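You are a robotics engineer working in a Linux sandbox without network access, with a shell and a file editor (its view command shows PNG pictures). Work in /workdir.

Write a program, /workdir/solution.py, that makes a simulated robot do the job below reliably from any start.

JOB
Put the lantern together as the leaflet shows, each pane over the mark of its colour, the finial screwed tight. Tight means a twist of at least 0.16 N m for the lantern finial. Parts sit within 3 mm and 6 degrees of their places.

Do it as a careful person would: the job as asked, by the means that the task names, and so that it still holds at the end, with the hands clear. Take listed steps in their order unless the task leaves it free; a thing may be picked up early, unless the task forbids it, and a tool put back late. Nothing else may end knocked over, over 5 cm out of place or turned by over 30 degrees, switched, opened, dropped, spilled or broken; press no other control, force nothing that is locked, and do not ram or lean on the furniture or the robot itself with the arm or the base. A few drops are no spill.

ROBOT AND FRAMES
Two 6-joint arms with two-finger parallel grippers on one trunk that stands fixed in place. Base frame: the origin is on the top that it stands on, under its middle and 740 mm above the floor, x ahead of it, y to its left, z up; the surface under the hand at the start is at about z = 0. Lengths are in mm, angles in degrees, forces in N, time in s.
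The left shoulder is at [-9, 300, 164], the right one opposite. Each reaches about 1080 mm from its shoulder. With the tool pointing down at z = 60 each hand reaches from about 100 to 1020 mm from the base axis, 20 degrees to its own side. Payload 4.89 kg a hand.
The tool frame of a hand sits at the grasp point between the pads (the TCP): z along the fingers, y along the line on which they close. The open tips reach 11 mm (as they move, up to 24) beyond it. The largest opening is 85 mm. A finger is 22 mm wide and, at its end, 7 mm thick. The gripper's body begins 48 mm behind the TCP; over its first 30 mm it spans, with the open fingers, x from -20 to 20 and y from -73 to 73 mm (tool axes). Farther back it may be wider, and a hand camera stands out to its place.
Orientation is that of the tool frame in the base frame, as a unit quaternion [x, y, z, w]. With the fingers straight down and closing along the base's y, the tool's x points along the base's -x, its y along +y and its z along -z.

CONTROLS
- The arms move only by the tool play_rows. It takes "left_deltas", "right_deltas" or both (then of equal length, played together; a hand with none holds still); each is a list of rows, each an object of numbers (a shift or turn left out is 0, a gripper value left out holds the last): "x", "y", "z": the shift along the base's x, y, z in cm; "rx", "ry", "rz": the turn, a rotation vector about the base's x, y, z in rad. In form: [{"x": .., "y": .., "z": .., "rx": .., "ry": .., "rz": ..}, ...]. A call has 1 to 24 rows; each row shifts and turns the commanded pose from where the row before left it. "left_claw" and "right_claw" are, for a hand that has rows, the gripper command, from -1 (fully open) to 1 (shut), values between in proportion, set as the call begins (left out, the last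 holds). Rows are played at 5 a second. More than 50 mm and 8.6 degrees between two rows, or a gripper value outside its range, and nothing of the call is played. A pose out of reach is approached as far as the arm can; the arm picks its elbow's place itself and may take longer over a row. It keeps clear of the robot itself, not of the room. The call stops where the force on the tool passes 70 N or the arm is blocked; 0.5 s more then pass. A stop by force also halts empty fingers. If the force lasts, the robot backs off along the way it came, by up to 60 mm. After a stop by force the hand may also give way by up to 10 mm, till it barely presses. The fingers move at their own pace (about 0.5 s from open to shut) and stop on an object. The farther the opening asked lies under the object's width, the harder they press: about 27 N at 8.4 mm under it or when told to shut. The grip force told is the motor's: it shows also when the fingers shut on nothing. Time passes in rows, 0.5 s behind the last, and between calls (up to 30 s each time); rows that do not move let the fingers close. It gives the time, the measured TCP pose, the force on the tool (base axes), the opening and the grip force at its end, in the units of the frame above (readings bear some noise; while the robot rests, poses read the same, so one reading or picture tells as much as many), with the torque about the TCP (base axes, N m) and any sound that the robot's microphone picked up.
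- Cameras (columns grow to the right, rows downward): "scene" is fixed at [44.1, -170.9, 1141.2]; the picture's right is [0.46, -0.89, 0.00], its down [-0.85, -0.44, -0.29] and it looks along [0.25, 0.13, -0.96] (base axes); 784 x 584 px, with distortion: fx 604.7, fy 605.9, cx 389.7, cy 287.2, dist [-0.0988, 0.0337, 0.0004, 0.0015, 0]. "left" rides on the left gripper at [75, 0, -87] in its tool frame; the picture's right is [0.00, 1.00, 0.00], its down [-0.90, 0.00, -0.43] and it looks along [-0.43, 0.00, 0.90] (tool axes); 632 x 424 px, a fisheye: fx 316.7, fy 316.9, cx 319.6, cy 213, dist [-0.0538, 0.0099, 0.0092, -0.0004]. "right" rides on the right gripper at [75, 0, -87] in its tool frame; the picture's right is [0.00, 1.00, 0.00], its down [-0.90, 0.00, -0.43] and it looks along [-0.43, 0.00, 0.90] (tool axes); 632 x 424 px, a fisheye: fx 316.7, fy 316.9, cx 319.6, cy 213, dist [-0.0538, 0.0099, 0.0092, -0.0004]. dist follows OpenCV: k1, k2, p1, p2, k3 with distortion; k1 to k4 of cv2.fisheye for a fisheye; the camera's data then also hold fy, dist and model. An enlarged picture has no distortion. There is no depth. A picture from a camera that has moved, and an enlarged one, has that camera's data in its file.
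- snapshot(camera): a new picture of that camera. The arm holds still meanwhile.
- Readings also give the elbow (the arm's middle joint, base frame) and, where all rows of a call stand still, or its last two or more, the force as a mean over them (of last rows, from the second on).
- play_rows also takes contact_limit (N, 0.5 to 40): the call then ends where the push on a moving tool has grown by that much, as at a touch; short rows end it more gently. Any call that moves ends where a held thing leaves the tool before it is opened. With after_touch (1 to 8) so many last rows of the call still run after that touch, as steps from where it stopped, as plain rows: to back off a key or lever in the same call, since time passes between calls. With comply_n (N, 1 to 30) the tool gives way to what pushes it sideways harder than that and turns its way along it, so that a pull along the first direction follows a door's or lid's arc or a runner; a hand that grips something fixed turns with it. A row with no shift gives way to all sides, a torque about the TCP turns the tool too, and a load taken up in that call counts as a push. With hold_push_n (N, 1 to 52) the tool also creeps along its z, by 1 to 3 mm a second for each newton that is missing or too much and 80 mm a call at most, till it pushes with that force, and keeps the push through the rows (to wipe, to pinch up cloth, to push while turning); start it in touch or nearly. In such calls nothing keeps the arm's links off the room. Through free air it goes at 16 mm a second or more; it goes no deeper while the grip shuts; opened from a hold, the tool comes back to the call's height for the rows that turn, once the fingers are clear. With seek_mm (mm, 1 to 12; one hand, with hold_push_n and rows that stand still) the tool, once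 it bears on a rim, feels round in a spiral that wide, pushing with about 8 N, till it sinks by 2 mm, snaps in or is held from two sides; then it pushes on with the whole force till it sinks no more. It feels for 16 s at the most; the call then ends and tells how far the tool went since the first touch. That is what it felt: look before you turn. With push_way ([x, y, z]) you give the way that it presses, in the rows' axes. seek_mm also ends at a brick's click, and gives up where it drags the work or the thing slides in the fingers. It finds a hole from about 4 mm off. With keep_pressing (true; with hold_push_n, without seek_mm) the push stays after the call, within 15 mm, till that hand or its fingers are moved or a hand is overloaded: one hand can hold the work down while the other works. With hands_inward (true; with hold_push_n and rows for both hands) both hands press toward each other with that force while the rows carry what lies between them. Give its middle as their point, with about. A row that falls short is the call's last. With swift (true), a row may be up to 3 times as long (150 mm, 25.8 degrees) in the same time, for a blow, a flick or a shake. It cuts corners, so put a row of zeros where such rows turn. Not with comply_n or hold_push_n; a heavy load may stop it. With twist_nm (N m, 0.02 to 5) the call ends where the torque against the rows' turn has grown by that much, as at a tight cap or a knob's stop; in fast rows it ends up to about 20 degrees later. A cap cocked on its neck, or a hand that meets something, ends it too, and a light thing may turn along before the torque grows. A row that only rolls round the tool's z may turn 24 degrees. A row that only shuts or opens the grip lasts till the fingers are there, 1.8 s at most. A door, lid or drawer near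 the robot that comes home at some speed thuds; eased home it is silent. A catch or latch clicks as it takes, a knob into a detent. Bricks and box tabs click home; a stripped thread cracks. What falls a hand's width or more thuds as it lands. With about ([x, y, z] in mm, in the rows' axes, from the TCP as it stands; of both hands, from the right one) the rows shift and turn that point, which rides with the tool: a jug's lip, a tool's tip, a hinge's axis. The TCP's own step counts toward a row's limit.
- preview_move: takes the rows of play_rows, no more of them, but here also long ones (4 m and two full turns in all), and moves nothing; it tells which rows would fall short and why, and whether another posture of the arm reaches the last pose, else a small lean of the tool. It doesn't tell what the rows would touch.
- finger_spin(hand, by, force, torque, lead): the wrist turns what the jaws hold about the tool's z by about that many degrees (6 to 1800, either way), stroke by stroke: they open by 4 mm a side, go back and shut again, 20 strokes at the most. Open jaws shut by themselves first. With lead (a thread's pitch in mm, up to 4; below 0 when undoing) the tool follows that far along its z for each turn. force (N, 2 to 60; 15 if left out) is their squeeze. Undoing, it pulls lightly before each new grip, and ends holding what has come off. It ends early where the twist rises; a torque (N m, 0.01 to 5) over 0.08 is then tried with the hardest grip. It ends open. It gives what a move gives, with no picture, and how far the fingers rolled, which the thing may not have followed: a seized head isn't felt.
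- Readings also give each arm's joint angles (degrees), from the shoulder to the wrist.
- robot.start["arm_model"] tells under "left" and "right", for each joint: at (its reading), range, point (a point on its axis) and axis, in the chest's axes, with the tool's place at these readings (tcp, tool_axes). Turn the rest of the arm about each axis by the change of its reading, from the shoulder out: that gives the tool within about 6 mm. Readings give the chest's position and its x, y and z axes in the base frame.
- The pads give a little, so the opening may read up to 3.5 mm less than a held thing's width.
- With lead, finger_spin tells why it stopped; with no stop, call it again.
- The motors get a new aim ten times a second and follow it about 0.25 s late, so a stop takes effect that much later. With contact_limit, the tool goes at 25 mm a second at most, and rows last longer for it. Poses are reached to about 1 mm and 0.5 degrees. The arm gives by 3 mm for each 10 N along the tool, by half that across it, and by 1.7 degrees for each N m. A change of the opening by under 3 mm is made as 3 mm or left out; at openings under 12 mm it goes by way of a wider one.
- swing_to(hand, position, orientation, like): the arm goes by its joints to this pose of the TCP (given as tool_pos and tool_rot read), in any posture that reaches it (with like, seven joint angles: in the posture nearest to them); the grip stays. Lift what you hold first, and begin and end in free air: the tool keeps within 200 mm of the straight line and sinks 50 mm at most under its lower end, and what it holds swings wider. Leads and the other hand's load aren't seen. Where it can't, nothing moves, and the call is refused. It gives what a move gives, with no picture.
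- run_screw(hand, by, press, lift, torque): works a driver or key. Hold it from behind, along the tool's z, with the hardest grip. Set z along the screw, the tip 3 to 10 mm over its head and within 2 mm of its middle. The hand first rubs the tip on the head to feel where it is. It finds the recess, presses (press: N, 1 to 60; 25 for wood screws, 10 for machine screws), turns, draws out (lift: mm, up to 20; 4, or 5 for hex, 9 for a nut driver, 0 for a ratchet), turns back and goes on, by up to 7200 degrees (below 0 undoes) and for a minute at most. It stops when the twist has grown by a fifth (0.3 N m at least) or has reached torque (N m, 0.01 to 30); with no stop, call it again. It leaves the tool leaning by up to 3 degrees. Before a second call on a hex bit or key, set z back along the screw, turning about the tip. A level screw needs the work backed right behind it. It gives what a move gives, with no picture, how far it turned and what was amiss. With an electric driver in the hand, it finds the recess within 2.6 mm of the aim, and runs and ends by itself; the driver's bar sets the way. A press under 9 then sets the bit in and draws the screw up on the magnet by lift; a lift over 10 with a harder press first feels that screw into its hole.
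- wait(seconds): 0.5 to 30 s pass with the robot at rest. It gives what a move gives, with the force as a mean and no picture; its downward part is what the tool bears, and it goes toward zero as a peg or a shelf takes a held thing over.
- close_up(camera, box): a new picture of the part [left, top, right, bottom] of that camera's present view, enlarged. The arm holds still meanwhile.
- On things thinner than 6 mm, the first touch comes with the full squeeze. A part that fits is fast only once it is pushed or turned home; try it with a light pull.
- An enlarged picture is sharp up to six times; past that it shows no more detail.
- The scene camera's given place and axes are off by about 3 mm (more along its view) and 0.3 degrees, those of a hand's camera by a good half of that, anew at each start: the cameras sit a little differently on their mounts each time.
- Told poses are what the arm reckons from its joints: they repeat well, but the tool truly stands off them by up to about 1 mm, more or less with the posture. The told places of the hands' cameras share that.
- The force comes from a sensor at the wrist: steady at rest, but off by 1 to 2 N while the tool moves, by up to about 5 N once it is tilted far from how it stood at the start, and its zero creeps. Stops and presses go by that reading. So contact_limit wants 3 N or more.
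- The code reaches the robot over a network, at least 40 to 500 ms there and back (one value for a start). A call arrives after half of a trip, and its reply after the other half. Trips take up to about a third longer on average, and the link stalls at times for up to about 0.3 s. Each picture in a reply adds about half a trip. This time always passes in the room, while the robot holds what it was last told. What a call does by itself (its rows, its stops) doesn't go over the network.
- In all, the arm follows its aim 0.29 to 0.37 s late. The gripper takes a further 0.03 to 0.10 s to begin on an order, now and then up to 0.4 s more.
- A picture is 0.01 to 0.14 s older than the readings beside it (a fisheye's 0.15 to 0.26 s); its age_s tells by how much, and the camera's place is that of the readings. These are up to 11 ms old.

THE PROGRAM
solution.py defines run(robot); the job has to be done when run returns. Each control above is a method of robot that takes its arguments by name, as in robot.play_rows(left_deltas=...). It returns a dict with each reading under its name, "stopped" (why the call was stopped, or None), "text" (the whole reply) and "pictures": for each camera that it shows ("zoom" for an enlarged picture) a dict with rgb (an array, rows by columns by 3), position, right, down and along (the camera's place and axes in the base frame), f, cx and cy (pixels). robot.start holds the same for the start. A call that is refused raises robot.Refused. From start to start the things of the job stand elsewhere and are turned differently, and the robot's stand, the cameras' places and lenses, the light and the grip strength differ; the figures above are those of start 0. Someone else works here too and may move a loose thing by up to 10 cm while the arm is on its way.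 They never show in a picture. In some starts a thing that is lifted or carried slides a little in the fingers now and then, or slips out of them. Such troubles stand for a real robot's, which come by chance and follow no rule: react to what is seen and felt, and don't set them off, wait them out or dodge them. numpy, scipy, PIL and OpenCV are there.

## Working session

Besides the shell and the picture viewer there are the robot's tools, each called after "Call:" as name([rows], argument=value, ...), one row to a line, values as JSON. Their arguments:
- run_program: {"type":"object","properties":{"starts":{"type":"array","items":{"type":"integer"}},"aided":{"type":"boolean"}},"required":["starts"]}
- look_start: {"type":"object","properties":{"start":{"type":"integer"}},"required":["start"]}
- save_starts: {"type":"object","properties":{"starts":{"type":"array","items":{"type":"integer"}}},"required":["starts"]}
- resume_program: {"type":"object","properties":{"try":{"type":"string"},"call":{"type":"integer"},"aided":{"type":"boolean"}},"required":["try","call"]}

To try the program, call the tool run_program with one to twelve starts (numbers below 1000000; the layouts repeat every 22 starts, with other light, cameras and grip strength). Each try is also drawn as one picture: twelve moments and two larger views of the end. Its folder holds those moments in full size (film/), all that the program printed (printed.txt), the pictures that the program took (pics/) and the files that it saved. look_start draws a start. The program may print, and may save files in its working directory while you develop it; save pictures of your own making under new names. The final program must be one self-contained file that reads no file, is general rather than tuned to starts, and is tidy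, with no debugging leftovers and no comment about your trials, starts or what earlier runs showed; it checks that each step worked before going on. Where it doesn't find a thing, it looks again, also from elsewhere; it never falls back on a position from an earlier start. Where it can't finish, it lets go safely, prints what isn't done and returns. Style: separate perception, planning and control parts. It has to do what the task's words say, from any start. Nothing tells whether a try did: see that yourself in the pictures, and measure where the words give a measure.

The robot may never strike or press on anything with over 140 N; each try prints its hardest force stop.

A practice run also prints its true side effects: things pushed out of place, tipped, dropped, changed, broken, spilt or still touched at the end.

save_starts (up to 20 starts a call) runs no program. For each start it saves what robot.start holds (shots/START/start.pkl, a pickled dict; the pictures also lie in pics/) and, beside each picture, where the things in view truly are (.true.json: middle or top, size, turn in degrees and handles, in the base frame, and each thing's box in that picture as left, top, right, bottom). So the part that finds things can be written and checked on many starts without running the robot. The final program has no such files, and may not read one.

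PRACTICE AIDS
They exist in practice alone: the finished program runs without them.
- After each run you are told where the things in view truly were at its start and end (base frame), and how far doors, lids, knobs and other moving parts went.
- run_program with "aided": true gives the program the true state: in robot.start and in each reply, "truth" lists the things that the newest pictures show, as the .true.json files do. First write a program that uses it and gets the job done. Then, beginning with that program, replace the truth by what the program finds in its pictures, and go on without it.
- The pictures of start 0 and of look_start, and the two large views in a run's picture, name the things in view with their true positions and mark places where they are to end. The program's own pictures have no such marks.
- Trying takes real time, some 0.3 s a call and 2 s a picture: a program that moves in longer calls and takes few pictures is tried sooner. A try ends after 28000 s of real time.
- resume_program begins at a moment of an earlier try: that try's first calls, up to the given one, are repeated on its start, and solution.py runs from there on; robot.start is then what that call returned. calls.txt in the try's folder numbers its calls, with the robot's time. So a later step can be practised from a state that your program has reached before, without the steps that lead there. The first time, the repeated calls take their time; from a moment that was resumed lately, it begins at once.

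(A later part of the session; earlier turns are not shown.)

```bash
cd /workdir; wc -l src/*.py dev/*.py; cat build.sh; cat src/a_geometry.py src/b_parts.py
```

```text
   236 src/a_geometry.py
   159 src/b_parts.py
   293 src/c_vision.py
    87 src/d_eyes.py
   101 src/e_arm.py
   169 src/f_room.py
   212 src/g_plan.py
   124 src/h_control.py
   258 src/i_job.py
    47 dev/base.py
    63 dev/cam.py
    29 dev/collect1.py
    52 dev/exp1.py
    58 dev/exp2.py
    93 dev/exp3.py
     8 dev/exp4.py
    48 dev/exp5.py
    28 dev/exp6.py
    28 dev/exp_common.py
    32 dev/kin.py
     2 dev/lay0.py
    15 dev/lib.py
    98 dev/log.py
     8 dev/ov.py
    18 dev/plan_view.py
     2 dev/start0.py
    11 dev/t1.py
    11 dev/t2.py
    27 dev/t3.py
    40 dev/t4.py
    32 dev/t5.py
    41 dev/t6.py
    28 dev/t7.py
    25 dev/t_kin.py
    13 dev/t_prev.py
    16 dev/tmp_parts.py
  2512 total
#!/bin/bash
cd /workdir && cat src/[a-z]_*.py "$@" > solution.py && python3 -c "import ast;ast.parse(open('solution.py').read())"
"""Assemble the glazed lantern: cup, candle, eight panes, roof, dome and finial.

Lengths are in mm, angles in degrees; a pose is a 4 x 4 matrix in the base frame.
"""
import contextlib
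import functools
import itertools
import operator
from dataclasses import dataclass, field

import cv2
import numpy as np
from scipy import ndimage
from scipy.spatial import Delaunay
from scipy.spatial.transform import Rotation


# ============================================================================ geometry

UP = np.array([0.0, 0.0, 1.0])


def unit(v):
    v = np.asarray(v, float)
    return v / np.maximum(np.linalg.norm(v, axis=-1, keepdims=True), 1e-9)


def shift(x=0.0, y=0.0, z=0.0):
    pose = np.eye(4)
    pose[:3, 3] = x, y, z
    return pose


def turn(axis, degrees):
    pose = np.eye(4)
    pose[:3, :3] = Rotation.from_euler(axis, degrees, degrees=True).as_matrix()
    return pose


def twist(step):
    """The pose, or poses, of a shift and a rotation vector in degrees: six numbers each."""
    step = np.asarray(step, float)
    pose = np.zeros(step.shape[:-1] + (4, 4))
    pose[..., :3, :3] = Rotation.from_rotvec(step[..., 3:], degrees=True).as_matrix()
    pose[..., :3, 3] = step[..., :3]
    pose[..., 3, 3] = 1.0
    return pose


def untwist(pose):
    return np.r_[pose[:3, 3], Rotation.from_matrix(pose[:3, :3]).as_rotvec(degrees=True)]


def inverse(pose):
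    return np.linalg.inv(pose)


def carry(pose, points):
    """Points given in the frame of a pose (or of each of several), in the outer frame."""
    return np.asarray(points, float) @ np.swapaxes(pose[..., :3, :3], -1, -2) + pose[..., None, :3, 3]


def heading(pose, column=0):
    return np.degrees(np.arctan2(pose[1, column], pose[0, column]))


def lean(pose):
    """The angle between a pose's z axis and the vertical."""
    return np.degrees(np.arccos(np.clip(pose[..., 2, 2], -1.0, 1.0)))


def angle_between(a, b):
    return np.degrees(np.arccos(np.clip(((a[..., :3, :3] * b[..., :3, :3]).sum((-1, -2)) - 1) / 2, -1.0, 1.0)))


def wrap(degrees, period=360.0):
    return (degrees + period / 2) % period - period / 2


def distance(a, b):
    return np.linalg.norm(a[..., :3, 3] - b[..., :3, 3], axis=-1)


def spread(x, y, z):
    return np.stack(np.meshgrid(x, y, z, indexing="ij"), -1).reshape(-1, 3).astype(float)


def blend(start, goal, step=45.0, angle=8.0):
    """Poses along the straight way from start (left out) to goal."""
    move = goal[:3, 3] - start[:3, 3]
    spin = Rotation.from_matrix(goal[:3, :3] @ start[:3, :3].T).as_rotvec(degrees=True)
    count = int(max(1, np.ceil(np.linalg.norm(move) / step), np.ceil(np.linalg.norm(spin) / angle)))
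    share = np.arange(1, count + 1)[:, None] / count
    poses = twist(np.hstack([start[:3, 3] + share * move, share * spin]))
    poses[:, :3, :3] = poses[:, :3, :3] @ start[:3, :3]
    return poses


class Solids:
    """A set of boxes and upright cylinders, for distances and lines of sight."""

    def __init__(self, poses=(), halves=(), rounds=()):
        self.poses = np.reshape(poses, (-1, 4, 4))
        self.halves = np.reshape(halves, (-1, 3)).astype(float)
        self.rounds = np.array(rounds, bool)

    @classmethod
    def box(cls, pose, x, y, z):
        """The box that spans the ranges x, y and z in the frame of the pose."""
        spans = np.array([x, y, z], float)
        return cls(pose @ shift(*spans.mean(1)), np.ptp(spans, axis=1) / 2, [False])

    @classmethod
    def cylinder(cls, pose, radius, z):
        return cls(pose @ shift(z=np.mean(z)), (radius, radius, np.ptp(z) / 2), [True])

    def __add__(self, other):
        return Solids(np.concatenate([self.poses, other.poses]), np.concatenate([self.halves, other.halves]),
                      np.concatenate([self.rounds, other.rounds]))

    def at(self, pose):
        return Solids(pose @ self.poses, self.halves, self.rounds)

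    def rims(self):
        """Points round the bottom and the top of each solid."""
        around = np.radians(np.arange(0, 360, 22.5))
        rings = np.array([(np.cos(a), np.sin(a), z) for a in around for z in (-1, 1)])
        shapes = np.where(self.rounds[:, None, None], rings, np.clip(1.5 * rings, -1, 1))
        return carry(self.poses, shapes * self.halves[:, None]).reshape(-1, 3)

    def _local(self, points):
        return (points.reshape(1, -1, 3) - self.poses[:, None, :3, 3]) @ self.poses[:, :3, :3]

    def _gaps(self, points):
        local = self._local(points)
        gaps = np.abs(local) - self.halves[:, None]
        gaps[self.rounds, :, 0] = np.hypot(local[self.rounds, :, 0], local[self.rounds, :, 1]) - self.halves[self.rounds, :1]
        gaps[self.rounds, :, 1] = -np.inf
        return np.sqrt((np.maximum(gaps, 0.0) ** 2).sum(-1)) + np.minimum(gaps.max(-1), 0.0)

    def distance(self, points):
        """The distance of each point from the nearest solid, below zero inside one."""
        return self._gaps(points).min(0, initial=np.inf).reshape(points.shape[:-1])

    def top(self, point, radius):
        """The height of the highest solid within a radius of the vertical through a point."""
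        tops = self.poses[:, 2, 3] + (np.abs(self.poses[:, 2, :3]) * self.halves).sum(1)
        line = np.c_[np.tile(point[:2], (30, 1)), np.linspace(0, 290, 30)]
        return float(tops[self._gaps(line).min(1) < radius].max(initial=0.0))

    def hide(self, points, eye):
        """Which of the points have a solid between them and the eye."""
        start = self._local(eye)
        way = self._local(points) - start + 1e-9
        ends = (np.array([-1.0, 1.0])[:, None, None, None] * self.halves[:, None] - start) / way
        enter, leave = ends.min(0).max(-1), np.minimum(ends.max(0).min(-1), 1.0)
        flat = (way[..., :2] ** 2).sum(-1)
        nearest = -(start[..., :2] * way[..., :2]).sum(-1) / flat
        chord = nearest ** 2 - ((start[..., :2] ** 2).sum(-1) - self.halves[:, :1] ** 2) / flat
        chord = np.where(self.rounds[:, None], np.sign(chord) * np.sqrt(np.abs(chord)), np.inf)
        return (np.maximum(np.maximum(enter, nearest - chord), 0.0) < np.minimum(leave, nearest + chord)).any(0)


@dataclass
class Edges:
    """Short pieces of a surface's edges: middles, vectors, the normals on both sides, and which are sharp."""
    points: np.ndarray
    vectors: np.ndarray
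    normals: np.ndarray
    sharp: np.ndarray

    @classmethod
    def cut(cls, starts, ends, normals, sharp, spacing):
        counts = np.ceil(np.linalg.norm(ends - starts, axis=1) / spacing).astype(int)
        edge = np.repeat(np.arange(len(counts)), counts)
        vectors = (ends - starts)[edge] / counts[edge, None]
        piece = np.arange(len(edge)) - (np.cumsum(counts) - counts)[edge] + 0.5
        return cls(starts[edge] + piece[:, None] * vectors, vectors, normals[edge], sharp[edge])

    @classmethod
    def skin(cls, rings, spacing=1.5):
        """The edges of the surface through rings of corners, each anticlockwise, from the bottom up."""
        onward = np.roll(rings, -1, axis=1)
        cap = np.broadcast_to(UP, rings[:1].shape)
        faces = np.concatenate([-cap, unit(np.cross(onward[1:] - rings[:-1], rings[1:] - onward[:-1])), cap])
        normals = np.concatenate([np.stack([faces[:-1], faces[1:]], -2),
                                  np.stack([np.roll(faces, 1, axis=1), faces], -2)[1:-1]])
        sharp = (normals[..., 0, :] * normals[..., 1, :]).sum(-1) < 0.85
        sharp[[0, len(rings) - 1]] = True
        return cls.cut(np.concatenate([rings, rings[:-1]]).reshape(-1, 3), np.concatenate([onward, rings[1:]]).reshape(-1, 3),
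                       normals.reshape(-1, 2, 3), sharp.ravel(), spacing)

    @classmethod
    def lathe(cls, profile, facets=72):
        """The edges of a turned part, from its (radius, height) profile; with few facets, radii are apothems."""
        bearings = (np.arange(facets) + 0.5) * 2 * np.pi / facets
        around = np.stack([np.cos(bearings), np.sin(bearings), 0 * bearings], -1) / np.cos(np.pi / facets)
        return cls.skin(np.array([r * around + z * UP for r, z in profile]))

    @classmethod
    def block(cls, x, y, z, spacing=1.0):
        return cls.skin(np.array([[(x, -y, h), (x, y, h), (-x, y, h), (-x, -y, h)] for h in (0, z)], float), spacing)

    @classmethod
    def marking(cls, corners, spacing=1.5):
        """The outline of a flat patch, its corners anticlockwise as seen."""
        corners = np.array(corners, float)
        normal = unit(np.cross(corners[1] - corners[0], corners[2] - corners[1]))
        return cls.cut(corners, np.roll(corners, -1, axis=0), np.tile(normal, (len(corners), 2, 1)),
                       np.ones(len(corners), bool), spacing)

    def __add__(self, other):
        return Edges(*(np.concatenate(pair) for pair in zip(vars(self).values(), vars(other).values())))

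    def __mul__(self, weight):
        return Edges(self.points, self.vectors * weight, self.normals, self.sharp)

    def __getitem__(self, chosen):
        return Edges(*(values[chosen] for values in vars(self).values()))

    def at(self, pose):
        return Edges(carry(pose, self.points), self.vectors @ pose[:3, :3].T, self.normals @ pose[:3, :3].T, self.sharp)

    def facing(self, eye):
        """The pieces that show from there: sharp edges at the front, and the outline."""
        front = ((eye - self.points)[:, None] * self.normals).sum(-1) > 0
        return self[np.where(self.sharp, front.any(1), front[:, 0] != front[:, 1])]


def together(shapes):
    return functools.reduce(operator.add, shapes)


def eightfold(shape):
    """A shape and its copies at every 45 degrees about z."""
    return together(shape.at(turn("z", 45 * k)) for k in range(8))


# ============================================================================ the parts

PANE_COLOURS = ("red", "yellow", "green", "blue")    # the leaflet's order
MARK_COLOURS = ("green", "blue", "red", "yellow") * 2    # anticlockwise from the frame's x axis
HERE = shift()


@dataclass(eq=False)
class Kind:
    """A kind of thing, in its own frame: the origin under its middle, z up as it is fitted."""
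    name: str
    size: tuple    # width, height
    edges: Edges
    paint: dict    # colour: points that show it
    solids: Solids
    core: Solids = field(default_factory=Solids)    # what hides its own edges
    period: float = 0.0    # the turn about z after which it looks the same; 0 for turned parts
    pitches: tuple = (0,)    # how far it can be tipped over and lie still

    def resting(self, pitch):
        """Its pose on the table with its middle over the origin."""
        width, height = self.size
        return shift(z=(width if pitch == 90 else height) / 2) @ turn("y", pitch) @ shift(z=-height / 2)

    def stances(self):
        """The ways in which it can rest there, close enough together for a search."""
        step = min(10.0, 700 / max(self.size)) if self.period != 360 else 5.0
        return np.array([turn("z", yaw) @ self.resting(pitch) for pitch in self.pitches
                         for yaw in np.arange(0, 360 if pitch == 90 else self.period or 1, step)])

    def alike(self, pose):
        """The poses in which it rests and looks just as it does in this one."""
        if 45 < lean(pose) < 135:
            return pose[None]
        return np.array([pose @ turn("z", yaw) for yaw in np.arange(0, 360, self.period or 15)])

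    def nearest_alike(self, pose, wanted):
        poses = self.alike(pose)
        return poses[angle_between(poses, wanted).argmin()]

    def middle(self, pose):
        return carry(pose, [(0, 0, self.size[1] / 2)])[0]


def inside(radius, low, high):
    """Points spread through an upright cylinder."""
    around = np.radians(np.arange(0, 360, 60))
    return np.array([(radius * np.cos(a + z), radius * np.sin(a + z), z) for z in np.linspace(low, high, 4) for a in around])


def disc(along, across):
    around = np.radians(np.arange(0, 360, 15))
    return Edges.marking(np.stack([along * np.cos(around), across * np.sin(around), 0 * around], -1))


def rectangle(x, y, spacing=1.5):
    return Edges.marking([(x[0], y[0], 0), (x[1], y[0], 0), (x[1], y[1], 0), (x[0], y[1], 0)], spacing)


def stack(*tiers):
    """Upright cylinders, each given by its radius and its top."""
    return together(Solids.cylinder(HERE, radius, (0, top)) for radius, top in tiers)


def frame_kind():
    posts = eightfold(together(Solids.box(HERE, (57, 67), lips, (24, 116)) for lips in ((16, 27), (-27, -16))))
    spots = spread((41, 51), (-9, 0, 9), [24])
    paint = {colour: np.vstack([carry(turn("z", 45 * k + half), spots) for half in (0, 180)])
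             for k, colour in enumerate(MARK_COLOURS[:4])}
    marks = eightfold(rectangle((37, 55), (-15, 15)).at(shift(z=24)))
    return Kind("frame", (160, 116), marks, paint, posts + stack((84, 23), (22.8, 33)), posts, 180)


def roof_kind():
    dots = eightfold(disc(1.95, 2.5).at(shift(52.7, 0, 27.7) @ turn("y", 35.4)))
    edges = Edges.lathe([(72.8, 13.2), (20.7, 50.2)], 8) + dots * 2 + Edges.lathe([(20, 52), (20, 75)])
    paint = np.vstack([inside(30, 15, 40), inside(58, 12, 16)])
    return Kind("roof", (150, 121), edges, {"brass": paint},
                stack((79, 25), (61, 38), (41, 50), (20, 75), (4, 121)), stack((19, 74)), 45)


def leaflet_kind():
    sheet = shift(0, -96, 0) @ turn("x", 63.2)
    paint = carry(sheet, spread(np.linspace(-200, 200, 11), np.linspace(10, 287, 8), [0]))
    solids = (Solids.box(sheet, (-210, 210), (0, 297), (-4, 0)) + Solids.box(HERE, (-210, 210), (38, 97), (0, 265))
              + Solids.box(HERE, (-210, 210), (-30, 38), (0, 130)))
    return Kind("leaflet", (420, 265), rectangle((-210, 210), (0, 297), 8).at(sheet), {"white": paint}, solids, period=360)


def rack_kind():
    bars = together(rectangle((-34, 34), bar) for bar in ((-92, -75), (-69, -27), (-21, 21), (27, 69), (75, 92)))
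    paint = spread((-28, 0, 28), (-84, -58, -38, -10, 10, 38, 58, 84), [28])
    return Kind("rack", (184, 28), bars.at(shift(z=28)), {"wood": paint},
                Solids.box(HERE, (-34, 34), (-92, 92), (0, 28)), period=180)


def pane_kind(colour):
    edges = Edges.block(20, 2, 91)
    across = np.abs(edges.vectors[:, 1]) > 0
    return Kind(f"{colour} pane", (40, 91), edges[~across] + edges[across] * 5,
                {colour: spread((-15, -5, 5, 15), [0], (75, 85, 90.5))},
                Solids.box(HERE, (-20, 20), (-2, 2), (0, 91)), period=180)


def dome_kind():
    profile = [(12, 0), (18, 3), (21.6, 6), (24, 10), (25.1, 14), (24.3, 17), (21.6, 22), (18.4, 26), (14, 30), (8.7, 34)]
    skin = Edges.lathe(profile)
    holes = disc(4.55, 4.55).at(shift(z=34)) + disc(4.55, 4.55).at(turn("y", 180))
    return Kind("dome", (50, 34), skin[~skin.sharp] + holes * 3, {"copper": inside(13, 8, 22)},
                stack((25.3, 24), (17, 34)), pitches=(0, 180))


FRAME, ROOF, LEAFLET, RACK, DOME = frame_kind(), roof_kind(), leaflet_kind(), rack_kind(), dome_kind()
PANES = {colour: pane_kind(colour) for colour in PANE_COLOURS}
CUP = Kind("cup", (36, 30), Edges.lathe([(18, 0), (18, 30), (14.8, 30)]), {"grey": inside(10, 8, 28)},
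           stack((18, 30)), pitches=(0, 90, 180))
CANDLE = Kind("candle", (26, 66), Edges.lathe([(13, 0), (13, 66)]) + Edges.lathe([(0.7, 66), (0.7, 71)]) * 2,
              {"wax": inside(7, 20, 66)}, stack((13, 66)), Solids.cylinder(HERE, 12, (1, 65)), pitches=(0, 90))
FINIAL = Kind("finial", (26, 39.5), Edges.lathe([(12.4, 0), (13, 1.2), (13, 16), (6, 21.5), (8, 28.5), (0.3, 39.5)]),
              {"brass": np.vstack([inside(6, 4, 13), inside(2, 20, 30)])}, stack((13, 18), (8, 39.5)),
              Solids.cylinder(HERE, 12, (1, 16)) + Solids.cylinder(HERE, 5, (16, 31)), pitches=(0, 90))
RACK_SLOTS = np.array([shift(0, y, 12) for y in (-72, -24, 24, 72)])
STEPS = [CUP, CANDLE, *(PANES[colour] for colour in PANE_COLOURS for _ in range(2)), ROOF, DOME, FINIAL]


@dataclass
class Handling:
    """How a part is held, and where it belongs."""
    pinch: float    # the height at which the pads take it
    width: float    # its width there
    base: Kind    # what it is fitted to
    seat: float    # its height on that
    tilt: float    # how far the hand may lean when fitting it


HANDLING = {CUP: Handling(23, 36, FRAME, 24, 15), CANDLE: Handling(54, 26, FRAME, 29.5, 30),
            ROOF: Handling(66, 40, FRAME, 107, 30), DOME: Handling(14, 49, ROOF, 75, 30),
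            FINIAL: Handling(12, 26, ROOF, 108.7, 0), **dict.fromkeys(PANES.values(), Handling(81, 4, FRAME, 24, 15))}
GROOVE_APOTHEM = 62.0
THREAD_PITCH, THREAD_LENGTH = 1.25, 7.5


@dataclass(eq=False)
class Thing:
    kind: Kind
    pose: np.ndarray
    carrier: "Thing" = None    # the frame or the rack that it is in

    @property
    def fitted(self):
        return self.carrier is not None and self.carrier.kind is FRAME

    def solids(self):
        return self.kind.solids.at(self.pose)

    def middle(self):
        return self.kind.middle(self.pose)
```

```bash
cd /workdir; cat src/c_vision.py
```

```text
# ============================================================================ perception: pictures

def band(values, low, high, soft):
    return np.clip(np.minimum(values - low, high - values) / soft + 0.5, 0.0, 1.0)


class Camera:
    """Where a picture was taken from, and its lens."""

    def __init__(self, picture, pose=None):
        if pose is None:
            pose = shift(*picture["position"])
            pose[:3, :3] = Rotation.from_matrix(np.array([picture[k] for k in ("right", "down", "along")]).T).as_matrix()
        self.pose = pose
        self.focal = np.array([picture["f"], picture.get("fy", picture["f"])])
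        self.centre = np.array([picture["cx"], picture["cy"]])
        self.fisheye = picture["dist"] if picture.get("model") == "fisheye" else None
        self.size = np.array(picture["rgb"].shape[1::-1])

    @property
    def eye(self):
        return self.pose[:3, 3]

    def project(self, points):
        local = (points - self.eye) @ self.pose[:3, :3]
        if self.fisheye is None:
            return local[..., :2] / np.maximum(local[..., 2:], 1e-3) * self.focal + self.centre
        off = np.hypot(local[..., :1], local[..., 1:2]) + 1e-9
        angle = np.minimum(np.arctan2(off, local[..., 2:]), 1.5)
        return local[..., :2] / off * angle * np.polyval([*self.fisheye[::-1], 1.0], angle ** 2) * self.focal + self.centre

    def shows(self, pixels):
        framed = ((pixels > 2) & (pixels < self.size - 3)).all(-1)
        return framed if self.fisheye is None else framed & (np.linalg.norm(pixels - self.centre, axis=-1) < 312)

    def scale(self, point):
        """Pixels to the mm at a point."""
        return self.focal[0] / np.linalg.norm(point - self.eye)


class View(Camera):
    """A picture with its colours and edges, and what stands in the way in it."""

    HUES = {"red": (-25, 12, 0.42), "yellow": (43, 65, 0.5), "green": (85, 180, 0.25), "blue": (-150, -115, 0.25),
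            "brass": (31, 52, 0.55), "copper": (10, 28, 0.45), "wood": (22, 44, 0.28)}

    def __init__(self, picture, pose, grey, balls=np.zeros((0, 4))):
        super().__init__(picture, pose)
        self.balls = balls[np.linalg.norm(balls[:, :3] - self.eye, axis=1) > balls[:, 3] + 5]
        balanced = picture["rgb"].astype(np.float32) * (0.4 / grey).astype(np.float32)
        self.hsv = cv2.cvtColor(cv2.GaussianBlur(balanced, (0, 0), 0.8), cv2.COLOR_RGB2HSV)
        self.lab = cv2.cvtColor(np.clip(balanced, 0, 1), cv2.COLOR_RGB2Lab) * np.float32([1.0, 1.5, 1.5])
        self.slopes, self.noise = self._slopes(cv2.GaussianBlur(self.lab, (0, 0), 1.2))
        self.colour = functools.cache(self._colour)

    @staticmethod
    def _slopes(picture):
        slopes = [cv2.Sobel(picture, cv2.CV_32F, dx, 1 - dx, scale=0.125) for dx in (1, 0)]
        return slopes, max(2.5 * np.percentile(np.sqrt((slopes[0] ** 2 + slopes[1] ** 2).sum(-1)), 25), 0.3)

    def _colour(self, name):
        """For each pixel, how well it has that colour, from 0 to 1."""
        hue, saturation, value = np.moveaxis(self.hsv, -1, 0)
        if name == "white":
            return band(value, 0.5, 9, 0.1) * band(saturation, -1, 0.3, 0.1)
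        if name == "wax":
            return band(value, 0.3, 9, 0.2) * band(saturation, -1, 0.36, 0.1)
        if name == "grey":
            return band(saturation * value, -1, 0.13, 0.08)
        if name == "glint":
            contrast = np.abs(self.lab[..., 0] - cv2.medianBlur(self.lab[..., 0].astype(np.uint8), 41))
            return self.colour("grey") * np.clip(contrast / 12 - 0.15, 0, 1)
        if name == "table":
            return (self.colour("grey") - self.colour("glint")) * band(value, 0.2, 0.56, 0.08)
        if name == "marks":
            return np.minimum(3 * sum(self.colour(mark) for mark in ("red", "green", "blue")), 1) + self.colour("brass")
        low, high, least = self.HUES[name]
        return band(wrap(hue - (low + high) / 2), (low - high) / 2, (high - low) / 2, 6) * band(saturation, least, 2, 0.12)

    def grain(self, coarseness):
        """The directions of the edges, as doubled angles, in a picture that many times smaller."""
        small = cv2.resize(self.lab, None, fx=1 / coarseness, fy=1 / coarseness, interpolation=cv2.INTER_AREA)
        (across, down), noise = self._slopes(cv2.GaussianBlur(small, (0, 0), 0.7))
        power = (across ** 2 + down ** 2).sum(-1) + max(2 * noise, 1.5) ** 2
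        return np.stack([(across ** 2 - down ** 2).sum(-1), 2 * (across * down).sum(-1)], -1) / power[..., None]

    def at(self, picture, pixels, coarseness=1.0):
        """A picture's values at the nearest pixels; zero outside it."""
        index = np.clip((pixels + 0.5) / coarseness, 0, np.array(picture.shape[1::-1]) - 1).astype(int)
        values = picture[index[..., 1], index[..., 0]]
        values[~self.shows(pixels)] = 0
        return values

    def open_to(self, points, solids):
        """Which points are in the picture with nothing in front of them."""
        way = points - self.eye
        centres = self.balls[:, :3] - self.eye
        lengths = (way ** 2).sum(-1, keepdims=True)
        along = way @ centres.T
        share = np.clip(along / lengths, 0, 1)
        behind_ball = (centres ** 2).sum(-1) - 2 * share * along + share ** 2 * lengths < self.balls[:, 3] ** 2
        return self.shows(self.project(points)) & ~behind_ball.any(1) & ~solids.hide(points - 1.5 * unit(way), self.eye)

    def edge_offsets(self, pixels, normals, reach):
        """How far along each normal the nearest clear edge lies, in pixels; NaN where there is none."""
        steps = np.linspace(-reach, reach, int(2 * reach) | 1)
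        places = (pixels[:, None] + steps[:, None] * normals[:, None]).astype(np.float32)
        across, down = (cv2.remap(slope, places, None, cv2.INTER_LINEAR) for slope in self.slopes)
        x, y = normals.T[:, :, None, None]
        strength = np.linalg.norm(across * x + down * y, axis=-1)
        middle, before, after = strength[:, 1:-1], strength[:, :-2], strength[:, 2:]
        peaks = (middle > before) & (middle >= after) & (middle > self.noise)
        peaks &= middle > 1.5 * np.linalg.norm(down * x - across * y, axis=-1)[:, 1:-1]
        merit = peaks * middle / (middle + 4 * self.noise) * np.exp(-(steps[1:-1] / reach) ** 2)
        best = np.arange(len(pixels)), merit.argmax(1)
        between = (after - before)[best] / np.maximum(2 * (2 * middle - before - after)[best], 1e-6)
        return np.where(peaks[best], steps[1:-1][best[1]] + between * (steps[1] - steps[0]), np.nan)


# ============================================================================ perception: fitting the parts' shapes

class Trace:
    """The edges of a kind that show in a view at a pose, as points evenly spread over the picture."""

    def __init__(self, view, kind, pose, screen, count):
        edges = kind.edges.at(pose).facing(view.eye)
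        ways = view.project(edges.points + edges.vectors / 2) - view.project(edges.points - edges.vectors / 2)
        lengths = np.cumsum(np.linalg.norm(ways, axis=1))
        chosen = np.searchsorted(lengths, (np.arange(count) + 0.5) / count * lengths[-1])
        chosen = chosen[view.open_to(edges.points[chosen], screen + kind.core.at(pose))]
        self.view, self.share = view, len(chosen) / count
        self.length = self.share * lengths[-1] / view.scale(pose[:3, 3])
        self.points = carry(inverse(pose), edges.points[chosen])
        self.pixels = view.project(edges.points[chosen])
        self.normals = unit(ways[chosen]) @ np.array([[0.0, 1.0], [-1.0, 0.0]])

    def snap(self, reach):
        """Moves the points onto the picture's edges within reach (pixels), and drops those that find none."""
        offsets = self.view.edge_offsets(self.pixels, self.normals, reach) if len(self.points) else np.zeros(0)
        self.count, found = len(offsets), np.isfinite(offsets)
        self.pixels = (self.pixels + offsets[:, None] * self.normals)[found]
        self.points, self.normals = self.points[found], self.normals[found]
        return self

    def misses(self, pose):
        return ((self.view.project(carry(pose, self.points)) - self.pixels) * self.normals).sum(-1)


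def settle(misses, start, spreads, tolerance):
    """The numbers, each within about its spread of zero, that make most of the misses small."""
    free = np.flatnonzero(spreads)
    numbers = np.array(start, float)
    for _ in range(4):
        now = misses(numbers)
        slopes = np.stack([(misses(numbers + 0.01 * np.eye(len(numbers))[k]) - now) / 0.01 for k in free], -1)
        weights = 0.15 / (1 + (now / tolerance) ** 2) ** 2 / tolerance ** 2
        prior = np.asarray(spreads, float)[free] ** -2
        numbers[free] -= np.linalg.solve(slopes.T * weights @ slopes + np.diag(prior),
                                         slopes.T @ (weights * now) + prior * numbers[free])
    return numbers


@dataclass
class Fit:
    view: View
    kind: Kind
    pose: np.ndarray
    support: float    # the share of the edges in sight that the picture bears out
    paint: float    # how well the colours agree
    share: float    # the share of the edges that is in sight
    merit: float

    @property
    def good(self):
        return self.support > 0.5 and self.paint > 0.4 and self.share > 0.25

    @property
    def sure(self):
        return self.support > 0.65 and self.paint > 0.5 and self.share > 0.5


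def painted(view, kind, poses, screen):
    """How well the colours agree, for poses that lie close together."""
    agreement = []
    for colour, points in kind.paint.items():
        placed = carry(poses, points)
        agreement.append(view.at(view.colour(colour), view.project(placed[:, view.open_to(placed[len(poses) // 2], screen)])))
    agreement = np.hstack(agreement)
    return agreement.sum(1) / max(agreement.shape[1], 3)


def refine(view, kind, pose, axes, spreads, screen, reach=3.0):
    """Fits a pose that is right to about reach (mm); it may shift along and turn about the axes by the spreads."""
    def moved(numbers):
        return axes @ twist(numbers) @ local

    local, numbers = inverse(axes) @ pose, np.zeros(6)
    scale = view.scale(pose[:3, 3])
    close = max(1.2, 0.3 * scale)
    for pixels in np.geomspace(max(reach * scale, 3 * close), 2.5 * close, 4):
        trace = Trace(view, kind, moved(numbers), screen, 320).snap(pixels)
        numbers = settle(lambda n: trace.misses(moved(n)), numbers, spreads, pixels / 2.5)
    pose = moved(numbers)
    support = (np.abs(trace.misses(pose)) < close).sum() / max(trace.count, 1)
    paint = painted(view, kind, pose[None], screen + kind.core.at(pose) if kind is FRAME else screen)[0]
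    return Fit(view, kind, pose, support, paint, trace.share, (support - 0.4) * trace.length * (0.2 + paint))


def search(view, kind, stances, radius, screen, rise=0.7):
    """The best fit of a kind that rests in one of the stances, shifted by up to the radius."""
    step = max(radius / 12, 1.0)
    grid = np.arange(-12, 13) * step
    shifts = twist(np.pad(spread(grid, grid, [0]), ((0, 0), (0, 3))))
    coarseness = max(1.0, step * view.scale(stances[0][:3, 3]) / 1.3)
    grain = view.grain(coarseness)
    leads = []
    for stance in stances:
        trace = Trace(view, kind, stance, screen, 90)
        across, down = trace.normals.T
        poses = shifts @ stance
        found = view.at(grain, view.project(carry(poses, trace.points)), coarseness)
        edges = (found[..., 0] * (across ** 2 - down ** 2) + found[..., 1] * 2 * across * down).sum(1) / max(len(down), 40)
        scores = (edges + 0.1) * (painted(view, kind, poses, screen) + 0.2)
        leads.append((scores.max(), poses[scores.argmax()]))
    leads.sort(key=lambda lead: -lead[0])
    fits = [refine(view, kind, pose, shift(*kind.middle(pose)), (8, 8, rise, 0, 0, 8), screen, 1.5 * step + 1)
            for _, pose in leads[:4]]
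    return max(fits, key=lambda fit: fit.merit)


def read_slot(view, slot, screen):
    """The pane that best fits a slot of a rack, in which it may lean and stand off the middle."""
    poses = np.array([slot @ shift(x) @ turn("x", tilt) for x in range(-12, 13, 3) for tilt in np.linspace(-7, 7, 11)])
    scores = {kind: painted(view, kind, poses, screen) for kind in PANES.values()}
    kind = max(scores, key=lambda kind: scores[kind].max())
    best = poses[scores[kind] >= 0.9 * scores[kind].max()]
    middle = twist(np.median([untwist(inverse(slot) @ pose) for pose in best], axis=0))
    return refine(view, kind, slot @ middle, slot, (5, 0.7, 0.5, 4, 0.5, 1), screen, 4)


def calibration(fits, screen):
    """How a camera sits off its told place, from fits of one thing seen from several sides; and that thing's pose."""
    def arrange(numbers):
        for fit, pose in zip(fits, told):
            fit.view.pose = pose @ twist(numbers[:6])
        return first @ twist([*numbers[6:9], 0, 0, numbers[9]])

    def misses(numbers):
        pose = arrange(numbers)
        return np.concatenate([trace.misses(pose) / trace.view.scale(pose[:3, 3]) for trace in traces])

    told, first, numbers = [fit.view.pose for fit in fits], fits[0].pose.copy(), np.zeros(10)
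    first[:3, 3] = np.mean([fit.pose[:3, 3] for fit in fits], axis=0)
    if fits[0].kind is FRAME:
        first[2, 3] = 0.0
    for reach in (4, 2.5, 1.5, 0.8, 0.6):
        pose = arrange(numbers)
        traces = [Trace(fit.view, fit.kind, pose, screen, 400).snap(max(3, reach * fit.view.scale(pose[:3, 3]))) for fit in fits]
        numbers = settle(misses, numbers, (2, 2, 2, 0.2, 0.2, 0.2, 5, 5, 0.5, 2), reach / 3)
    return twist(numbers[:6]), arrange(numbers)


# The colour and the size of the patch by which a kind is noticed, and how far off its middle that may lie.
PATCHES = {FRAME: ("marks", 110, 36), ROOF: ("brass", 110, 30), RACK: ("wood", 80, 72), LEAFLET: ("white", 200, 150),
           CUP: ("glint", 28, 20), CANDLE: ("white", 22, 36), DOME: ("copper", 36, 20), FINIAL: ("brass", 20, 18)}


def hints(view, kind, screen):
    """Where a wide view has a patch of the kind's colour and size on the bare table: (clearness, point) pairs."""
    colour, size, _ = PATCHES[kind]
    pitch = 4.0
    xs, ys = np.arange(-150, 780, pitch), np.arange(-850, 850, pitch)
    cells = spread(xs, ys, [np.vstack(list(kind.paint.values()))[:, 2].mean()]).reshape(len(xs), len(ys), 3)
    pixels, width = view.project(cells), size / pitch
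    patch = ndimage.gaussian_filter(view.at(view.colour(colour), pixels), width / 3)
    clutter = 1 - view.at(view.colour("table"), pixels)
    around = 2 * ndimage.gaussian_filter(clutter, 1.2 * width) - ndimage.gaussian_filter(clutter, 0.85 * width)
    clearness = patch * (1.1 - np.clip(around, 0, 1))
    peaks = (clearness == ndimage.maximum_filter(clearness, int(width))) & (clearness > 0.08)
    seen = view.open_to(cells[peaks], screen)
    return list(zip(clearness[peaks][seen], cells[peaks][seen]))


def table_grey(picture):
    """The colour that the table has in a wide picture."""
    camera = Camera(picture)
    pixels = camera.project(spread(np.arange(100, 500, 10), np.arange(-450, 450, 10), [0]))
    columns, rows = pixels[camera.shows(pixels)].astype(int).T
    colours = picture["rgb"][rows, columns].astype(float)
    saturation = np.ptp(colours, axis=1) / (colours.max(1) + 1)
    return np.median(colours[saturation <= np.percentile(saturation, 60)], axis=0)
```

```bash
cd /workdir; cat src/d_eyes.py src/e_arm.py
```

```text
# ============================================================================ perception: finding and measuring

class Eyes:
    """The hand cameras, used from where the hands stand."""

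    def __init__(self, robot, hands, room):
        self.robot, self.hands, self.room = robot, hands, room
        self.lenses = robot.start["pictures"]
        self.mounts = {side: inverse(hands.pose(side)) @ Camera(self.lenses[side]).pose for side in SIDES}
        self.corrections = {}    # from where a camera is told to be to where it is
        self.greys = {}

    def _view(self, side, picture):
        balls = [np.column_stack(arm.balls(self.hands.joints(name), hand_balls(self.hands.opening(name))))
                 for name, arm in self.room.arms.items()]
        view = View(picture, Camera(picture).pose @ self.corrections.get(side, HERE), self.greys[side], np.vstack(balls))
        view.side = side
        return view

    def wide(self, side):
        picture = self.robot.snapshot(camera=side)["pictures"][side]
        self.greys.setdefault(side, table_grey(picture))
        return self._view(side, picture)

    def close(self, side, point, size):
        """An enlarged view that spans the size (mm) about a point."""
        camera = Camera(self.lenses[side], self.hands.pose(side) @ self.mounts[side])
        half = np.clip(size / 2 * camera.scale(point), 53, 200)
        centre = np.clip(camera.project(point), half, camera.size - 1 - half)
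        box = [int(edge) for edge in (*(centre - half), *(centre + half))]
        return self._view(side, self.robot.close_up(camera=side, box=box)["pictures"]["zoom"])

    def screen(self, without=()):
        """What may stand in front of a thing."""
        screen, load = self.room.solids(without) + self.room.trunk, self.room.load
        return screen + load.thing.kind.solids.at(self.hands.pose(load.side) @ inverse(load.grip)) if load else screen

    def discover(self, views, kind, tries, without=()):
        """The best fit of a kind where no other thing is known, among the clearest hints in wide views; or None."""
        screen, radius = self.screen(without), PATCHES[kind][2]
        leads = [(clearness, view, point) for view in views for clearness, point in hints(view, kind, screen)]
        fits = []
        for _, view, point in sorted(leads, key=lambda lead: -lead[0])[:tries]:
            if kind is not LEAFLET:
                view = self.close(view.side, point, max(kind.size) + 2 * radius)
            fit = search(view, kind, shift(*point[:2]) @ kind.stances(), radius, screen)
            if fit.good and screen.distance(kind.middle(fit.pose)) > 5:
                fits.append(fit)
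                if fit.sure:
                    break
        return max(fits, key=lambda fit: fit.merit, default=None)

    def measure(self, side, thing, radius=12.0):
        """Fits a known thing anew, whichever way it has turned."""
        kind, (x, y, _) = thing.kind, thing.middle()
        view = self.close(side, thing.middle(), 1.2 * max(kind.size) + 2 * radius)
        floor = thing.pose[2, 3] if thing.fitted else 0.0
        return search(view, kind, shift(x, y, floor) @ kind.stances(), radius, self.screen([thing]))

    def read_rack(self, view, rack):
        """Notes which pane stands in each slot that the view shows."""
        for slot in rack.pose @ RACK_SLOTS:
            pane = self.room.pane_in(slot)
            fit = read_slot(view, slot, self.screen([pane]))
            if pane and fit.share > 0.5 and fit.paint < 0.1:
                self.room.things.remove(pane)
            elif fit.paint > 0.5:
                if pane is None:
                    self.room.things.append(pane := Thing(fit.kind, slot, rack))
                along = (inverse(slot) @ fit.pose)[0, 3] if fit.good else 0.0
                pane.kind, pane.pose = fit.kind, slot @ shift(along)

    def in_hand(self):
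        """Fits the held part, which may have slid down between the pads."""
        load = self.room.load
        kind, tool = load.thing.kind, self.hands.pose(load.side)
        pose, pinch = tool @ inverse(load.grip), tool @ shift(z=finger_reach(HANDLING[kind].width) - 10)
        view = self.close(load.side, kind.middle(pose), 1.6 * max(kind.size))
        fits = [refine(view, kind, shift(z=-slid) @ pose, pinch, (1.5, 0.3, 4, 0.5, 3, 1), Solids(), 2) for slid in (0, 3, 6, 10)]
        return max(fits, key=lambda fit: fit.support)

    def confirm(self, side, thing):
        """Fits a part where it should be in the lantern."""
        view = self.close(side, thing.middle(), 1.3 * max(thing.kind.size) + 10)
        return refine(view, thing.kind, thing.pose, shift(*thing.middle()), (1.5, 1.5, 2, 1.5, 1.5, 2), self.screen([thing]), 2.5)


# ============================================================================ planning: the arms

FINGERS_DOWN = np.diag([-1.0, 1.0, -1.0, 1.0])
FULL_OPENING = 85.0
HAND_CAMERA = (75.0, 0.0, -87.0)


def finger_reach(opening):
    """How far the finger tips reach beyond the TCP."""
    return np.sqrt(57.5 ** 2 - (opening / 2 - 5.5) ** 2) - 33.0


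def hand_balls(opening):
    """Balls (x, y, z, radius) in the tool frame that fill the hand."""
    tip, pad = finger_reach(opening), opening / 2
    balls = [(0, 0, z, 42) for z in (-285, -242, -200, -160)]
    balls += [(0, 0, -122, 39), (83, 0, -101, 22), (55, 0, -118, 12), (-42, 0, -103, 27), (0, 0, -70, 24)]
    for side in (-1, 1):
        balls += [(x, side * (pad + 3.5), tip - 4, 4) for x in (-7, 7)]
        balls += [(x, side * (pad + 6), tip - z, 7) for x in (-4.5, 4.5) for z in (13, 24, 35)]
        balls += [(0, side * (pad + 16), tip - 50, 16), (0, side * (pad / 2 + 35), -58, 16), (0, side * 55, -80, 17)]
    return np.array(balls, float)


class Arm:
    """Closed-form kinematics of one arm, elbow up, and the balls that fill its links."""

    UPPER, FORE, OFFSET, WRIST, TOOL = 425.0, 392.0, 134.0, 100.0, 242.0

    def __init__(self, model, chest):
        self.base = np.array(model["point"][0]) + chest
        self.side = np.sign(self.base[1])
        self.limits = np.delete(np.array(model["range"]), 2, axis=0)

    def _plane(self, first_joint):
        bearing = np.radians(-self.side * first_joint)
        ahead = np.stack([np.cos(bearing), np.sin(bearing), 0 * bearing], -1)
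        return ahead, self.side * np.cross(ahead, UP)

    def joints(self, poses):
        """The joint angles for tool poses; NaN where a pose is out of reach."""
        tool_x, tool_z = poses[..., :3, 0], poses[..., :3, 2]
        wrist = poses[..., :3, 3] - self.TOOL * tool_z - self.base
        with np.errstate(invalid="ignore"):
            out = np.sqrt(wrist[..., 0] ** 2 + wrist[..., 1] ** 2 - self.OFFSET ** 2)
            pan = -self.side * np.arctan2(wrist[..., 1], wrist[..., 0]) - np.arctan2(self.OFFSET, out)
            ahead, inward = self._plane(np.degrees(pan))
            link = unit(self.side * np.cross(inward, tool_z))
            link_out, link_up = (link * ahead).sum(-1), link[..., 2]
            r, z = out - self.WRIST * link_out, wrist[..., 2] - self.WRIST * link_up
            elbow = np.arccos((r * r + z * z - self.UPPER ** 2 - self.FORE ** 2) / (2 * self.UPPER * self.FORE))
            lift = np.arctan2(r, z) - np.arctan2(self.FORE * np.sin(elbow), self.UPPER + self.FORE * np.cos(elbow))
            pitch = lift + elbow + np.arctan2(link_up, link_out)
            swing = np.arccos(np.clip((tool_z * inward).sum(-1), -1.0, 1.0))
            roll = np.arctan2(self.side * (tool_x * np.cross(tool_z, link)).sum(-1), -(tool_x * link).sum(-1))
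        middle = self.limits.mean(1)
        return wrap(np.degrees(np.stack([pan, lift, elbow, pitch, swing, roll], -1)) - middle) + middle

    def _chain(self, joints):
        ahead, inward = self._plane(joints[..., 0])
        _, lift, elbow, pitch, swing, roll = np.moveaxis(np.radians(joints), -1, 0)[..., None]
        upper = self.UPPER * (np.sin(lift) * ahead + np.cos(lift) * UP)
        fore = self.FORE * (np.sin(lift + elbow) * ahead + np.cos(lift + elbow) * UP)
        link = np.cos(pitch - lift - elbow) * ahead + np.sin(pitch - lift - elbow) * UP
        tool_z = np.cos(swing) * inward + np.sin(swing) * self.side * np.cross(link, inward)
        tool_x = -np.cos(roll) * link + np.sin(roll) * self.side * np.cross(tool_z, link)
        poses = np.zeros(joints.shape[:-1] + (4, 4))
        poses[..., :3, :3] = np.stack([tool_x, np.cross(tool_z, tool_x), tool_z], -1)
        poses[..., :3, 3] = self.base + upper + fore + self.OFFSET * inward + self.WRIST * link + self.TOOL * tool_z
        poses[..., 3, 3] = 1.0
        return poses, np.stack([upper, fore, inward, link], -2)

    def poses(self, joints):
        return self._chain(joints)[0]

    def posture(self, pan, out, height):
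        """Fingers down, that far out and high, with the first joint at pan and the last at zero."""
        joints = self.joints(shift(self.base[0] + out, self.base[1] - self.side * self.OFFSET, height) @ FINGERS_DOWN)
        return np.r_[pan, joints[1:]]

    @staticmethod
    def strain(joints):
        """How near the elbow and the wrist are to the ends of their ranges."""
        return ((joints[..., [2, 4, 5]] - (84, 90, 0)) ** 2 / np.square((72, 68, 171))) ** 3 @ np.ones(3)

    # Shares of the upper arm and forearm, mm inward, mm along the wrist link, radius.
    LINK_BALLS = np.array(
        [(0, 0, w, 0, r) for w, r in ((0, 60), (45, 60), (90, 62), (134, 86), (158, 62))]
        + [(s, 0, 138, 0, 54) for s in np.linspace(0.15, 0.88, 7)]
        + [(1, 0, w, 0, 60) for w in (0, 50, 100, 155)]
        + [(1, s, 7, 0, 42) for s in np.linspace(0.15, 0.9, 7)]
        + [(1, 1, w, 0, 43) for w in (-10, 35, 80)]
        + [(1, 1, 134, a, 43) for a in (-15, 40)], float)

    def balls(self, joints, hand):
        """Centres and radii of the balls of the links, then of the given balls of the hand."""
        poses, vectors = self._chain(joints)
        centres = np.concatenate([self.base + self.LINK_BALLS[:, :4] @ vectors, carry(poses, hand[:, :3])], -2)
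        return centres, np.r_[self.LINK_BALLS[:, 4], hand[:, 3]]
```

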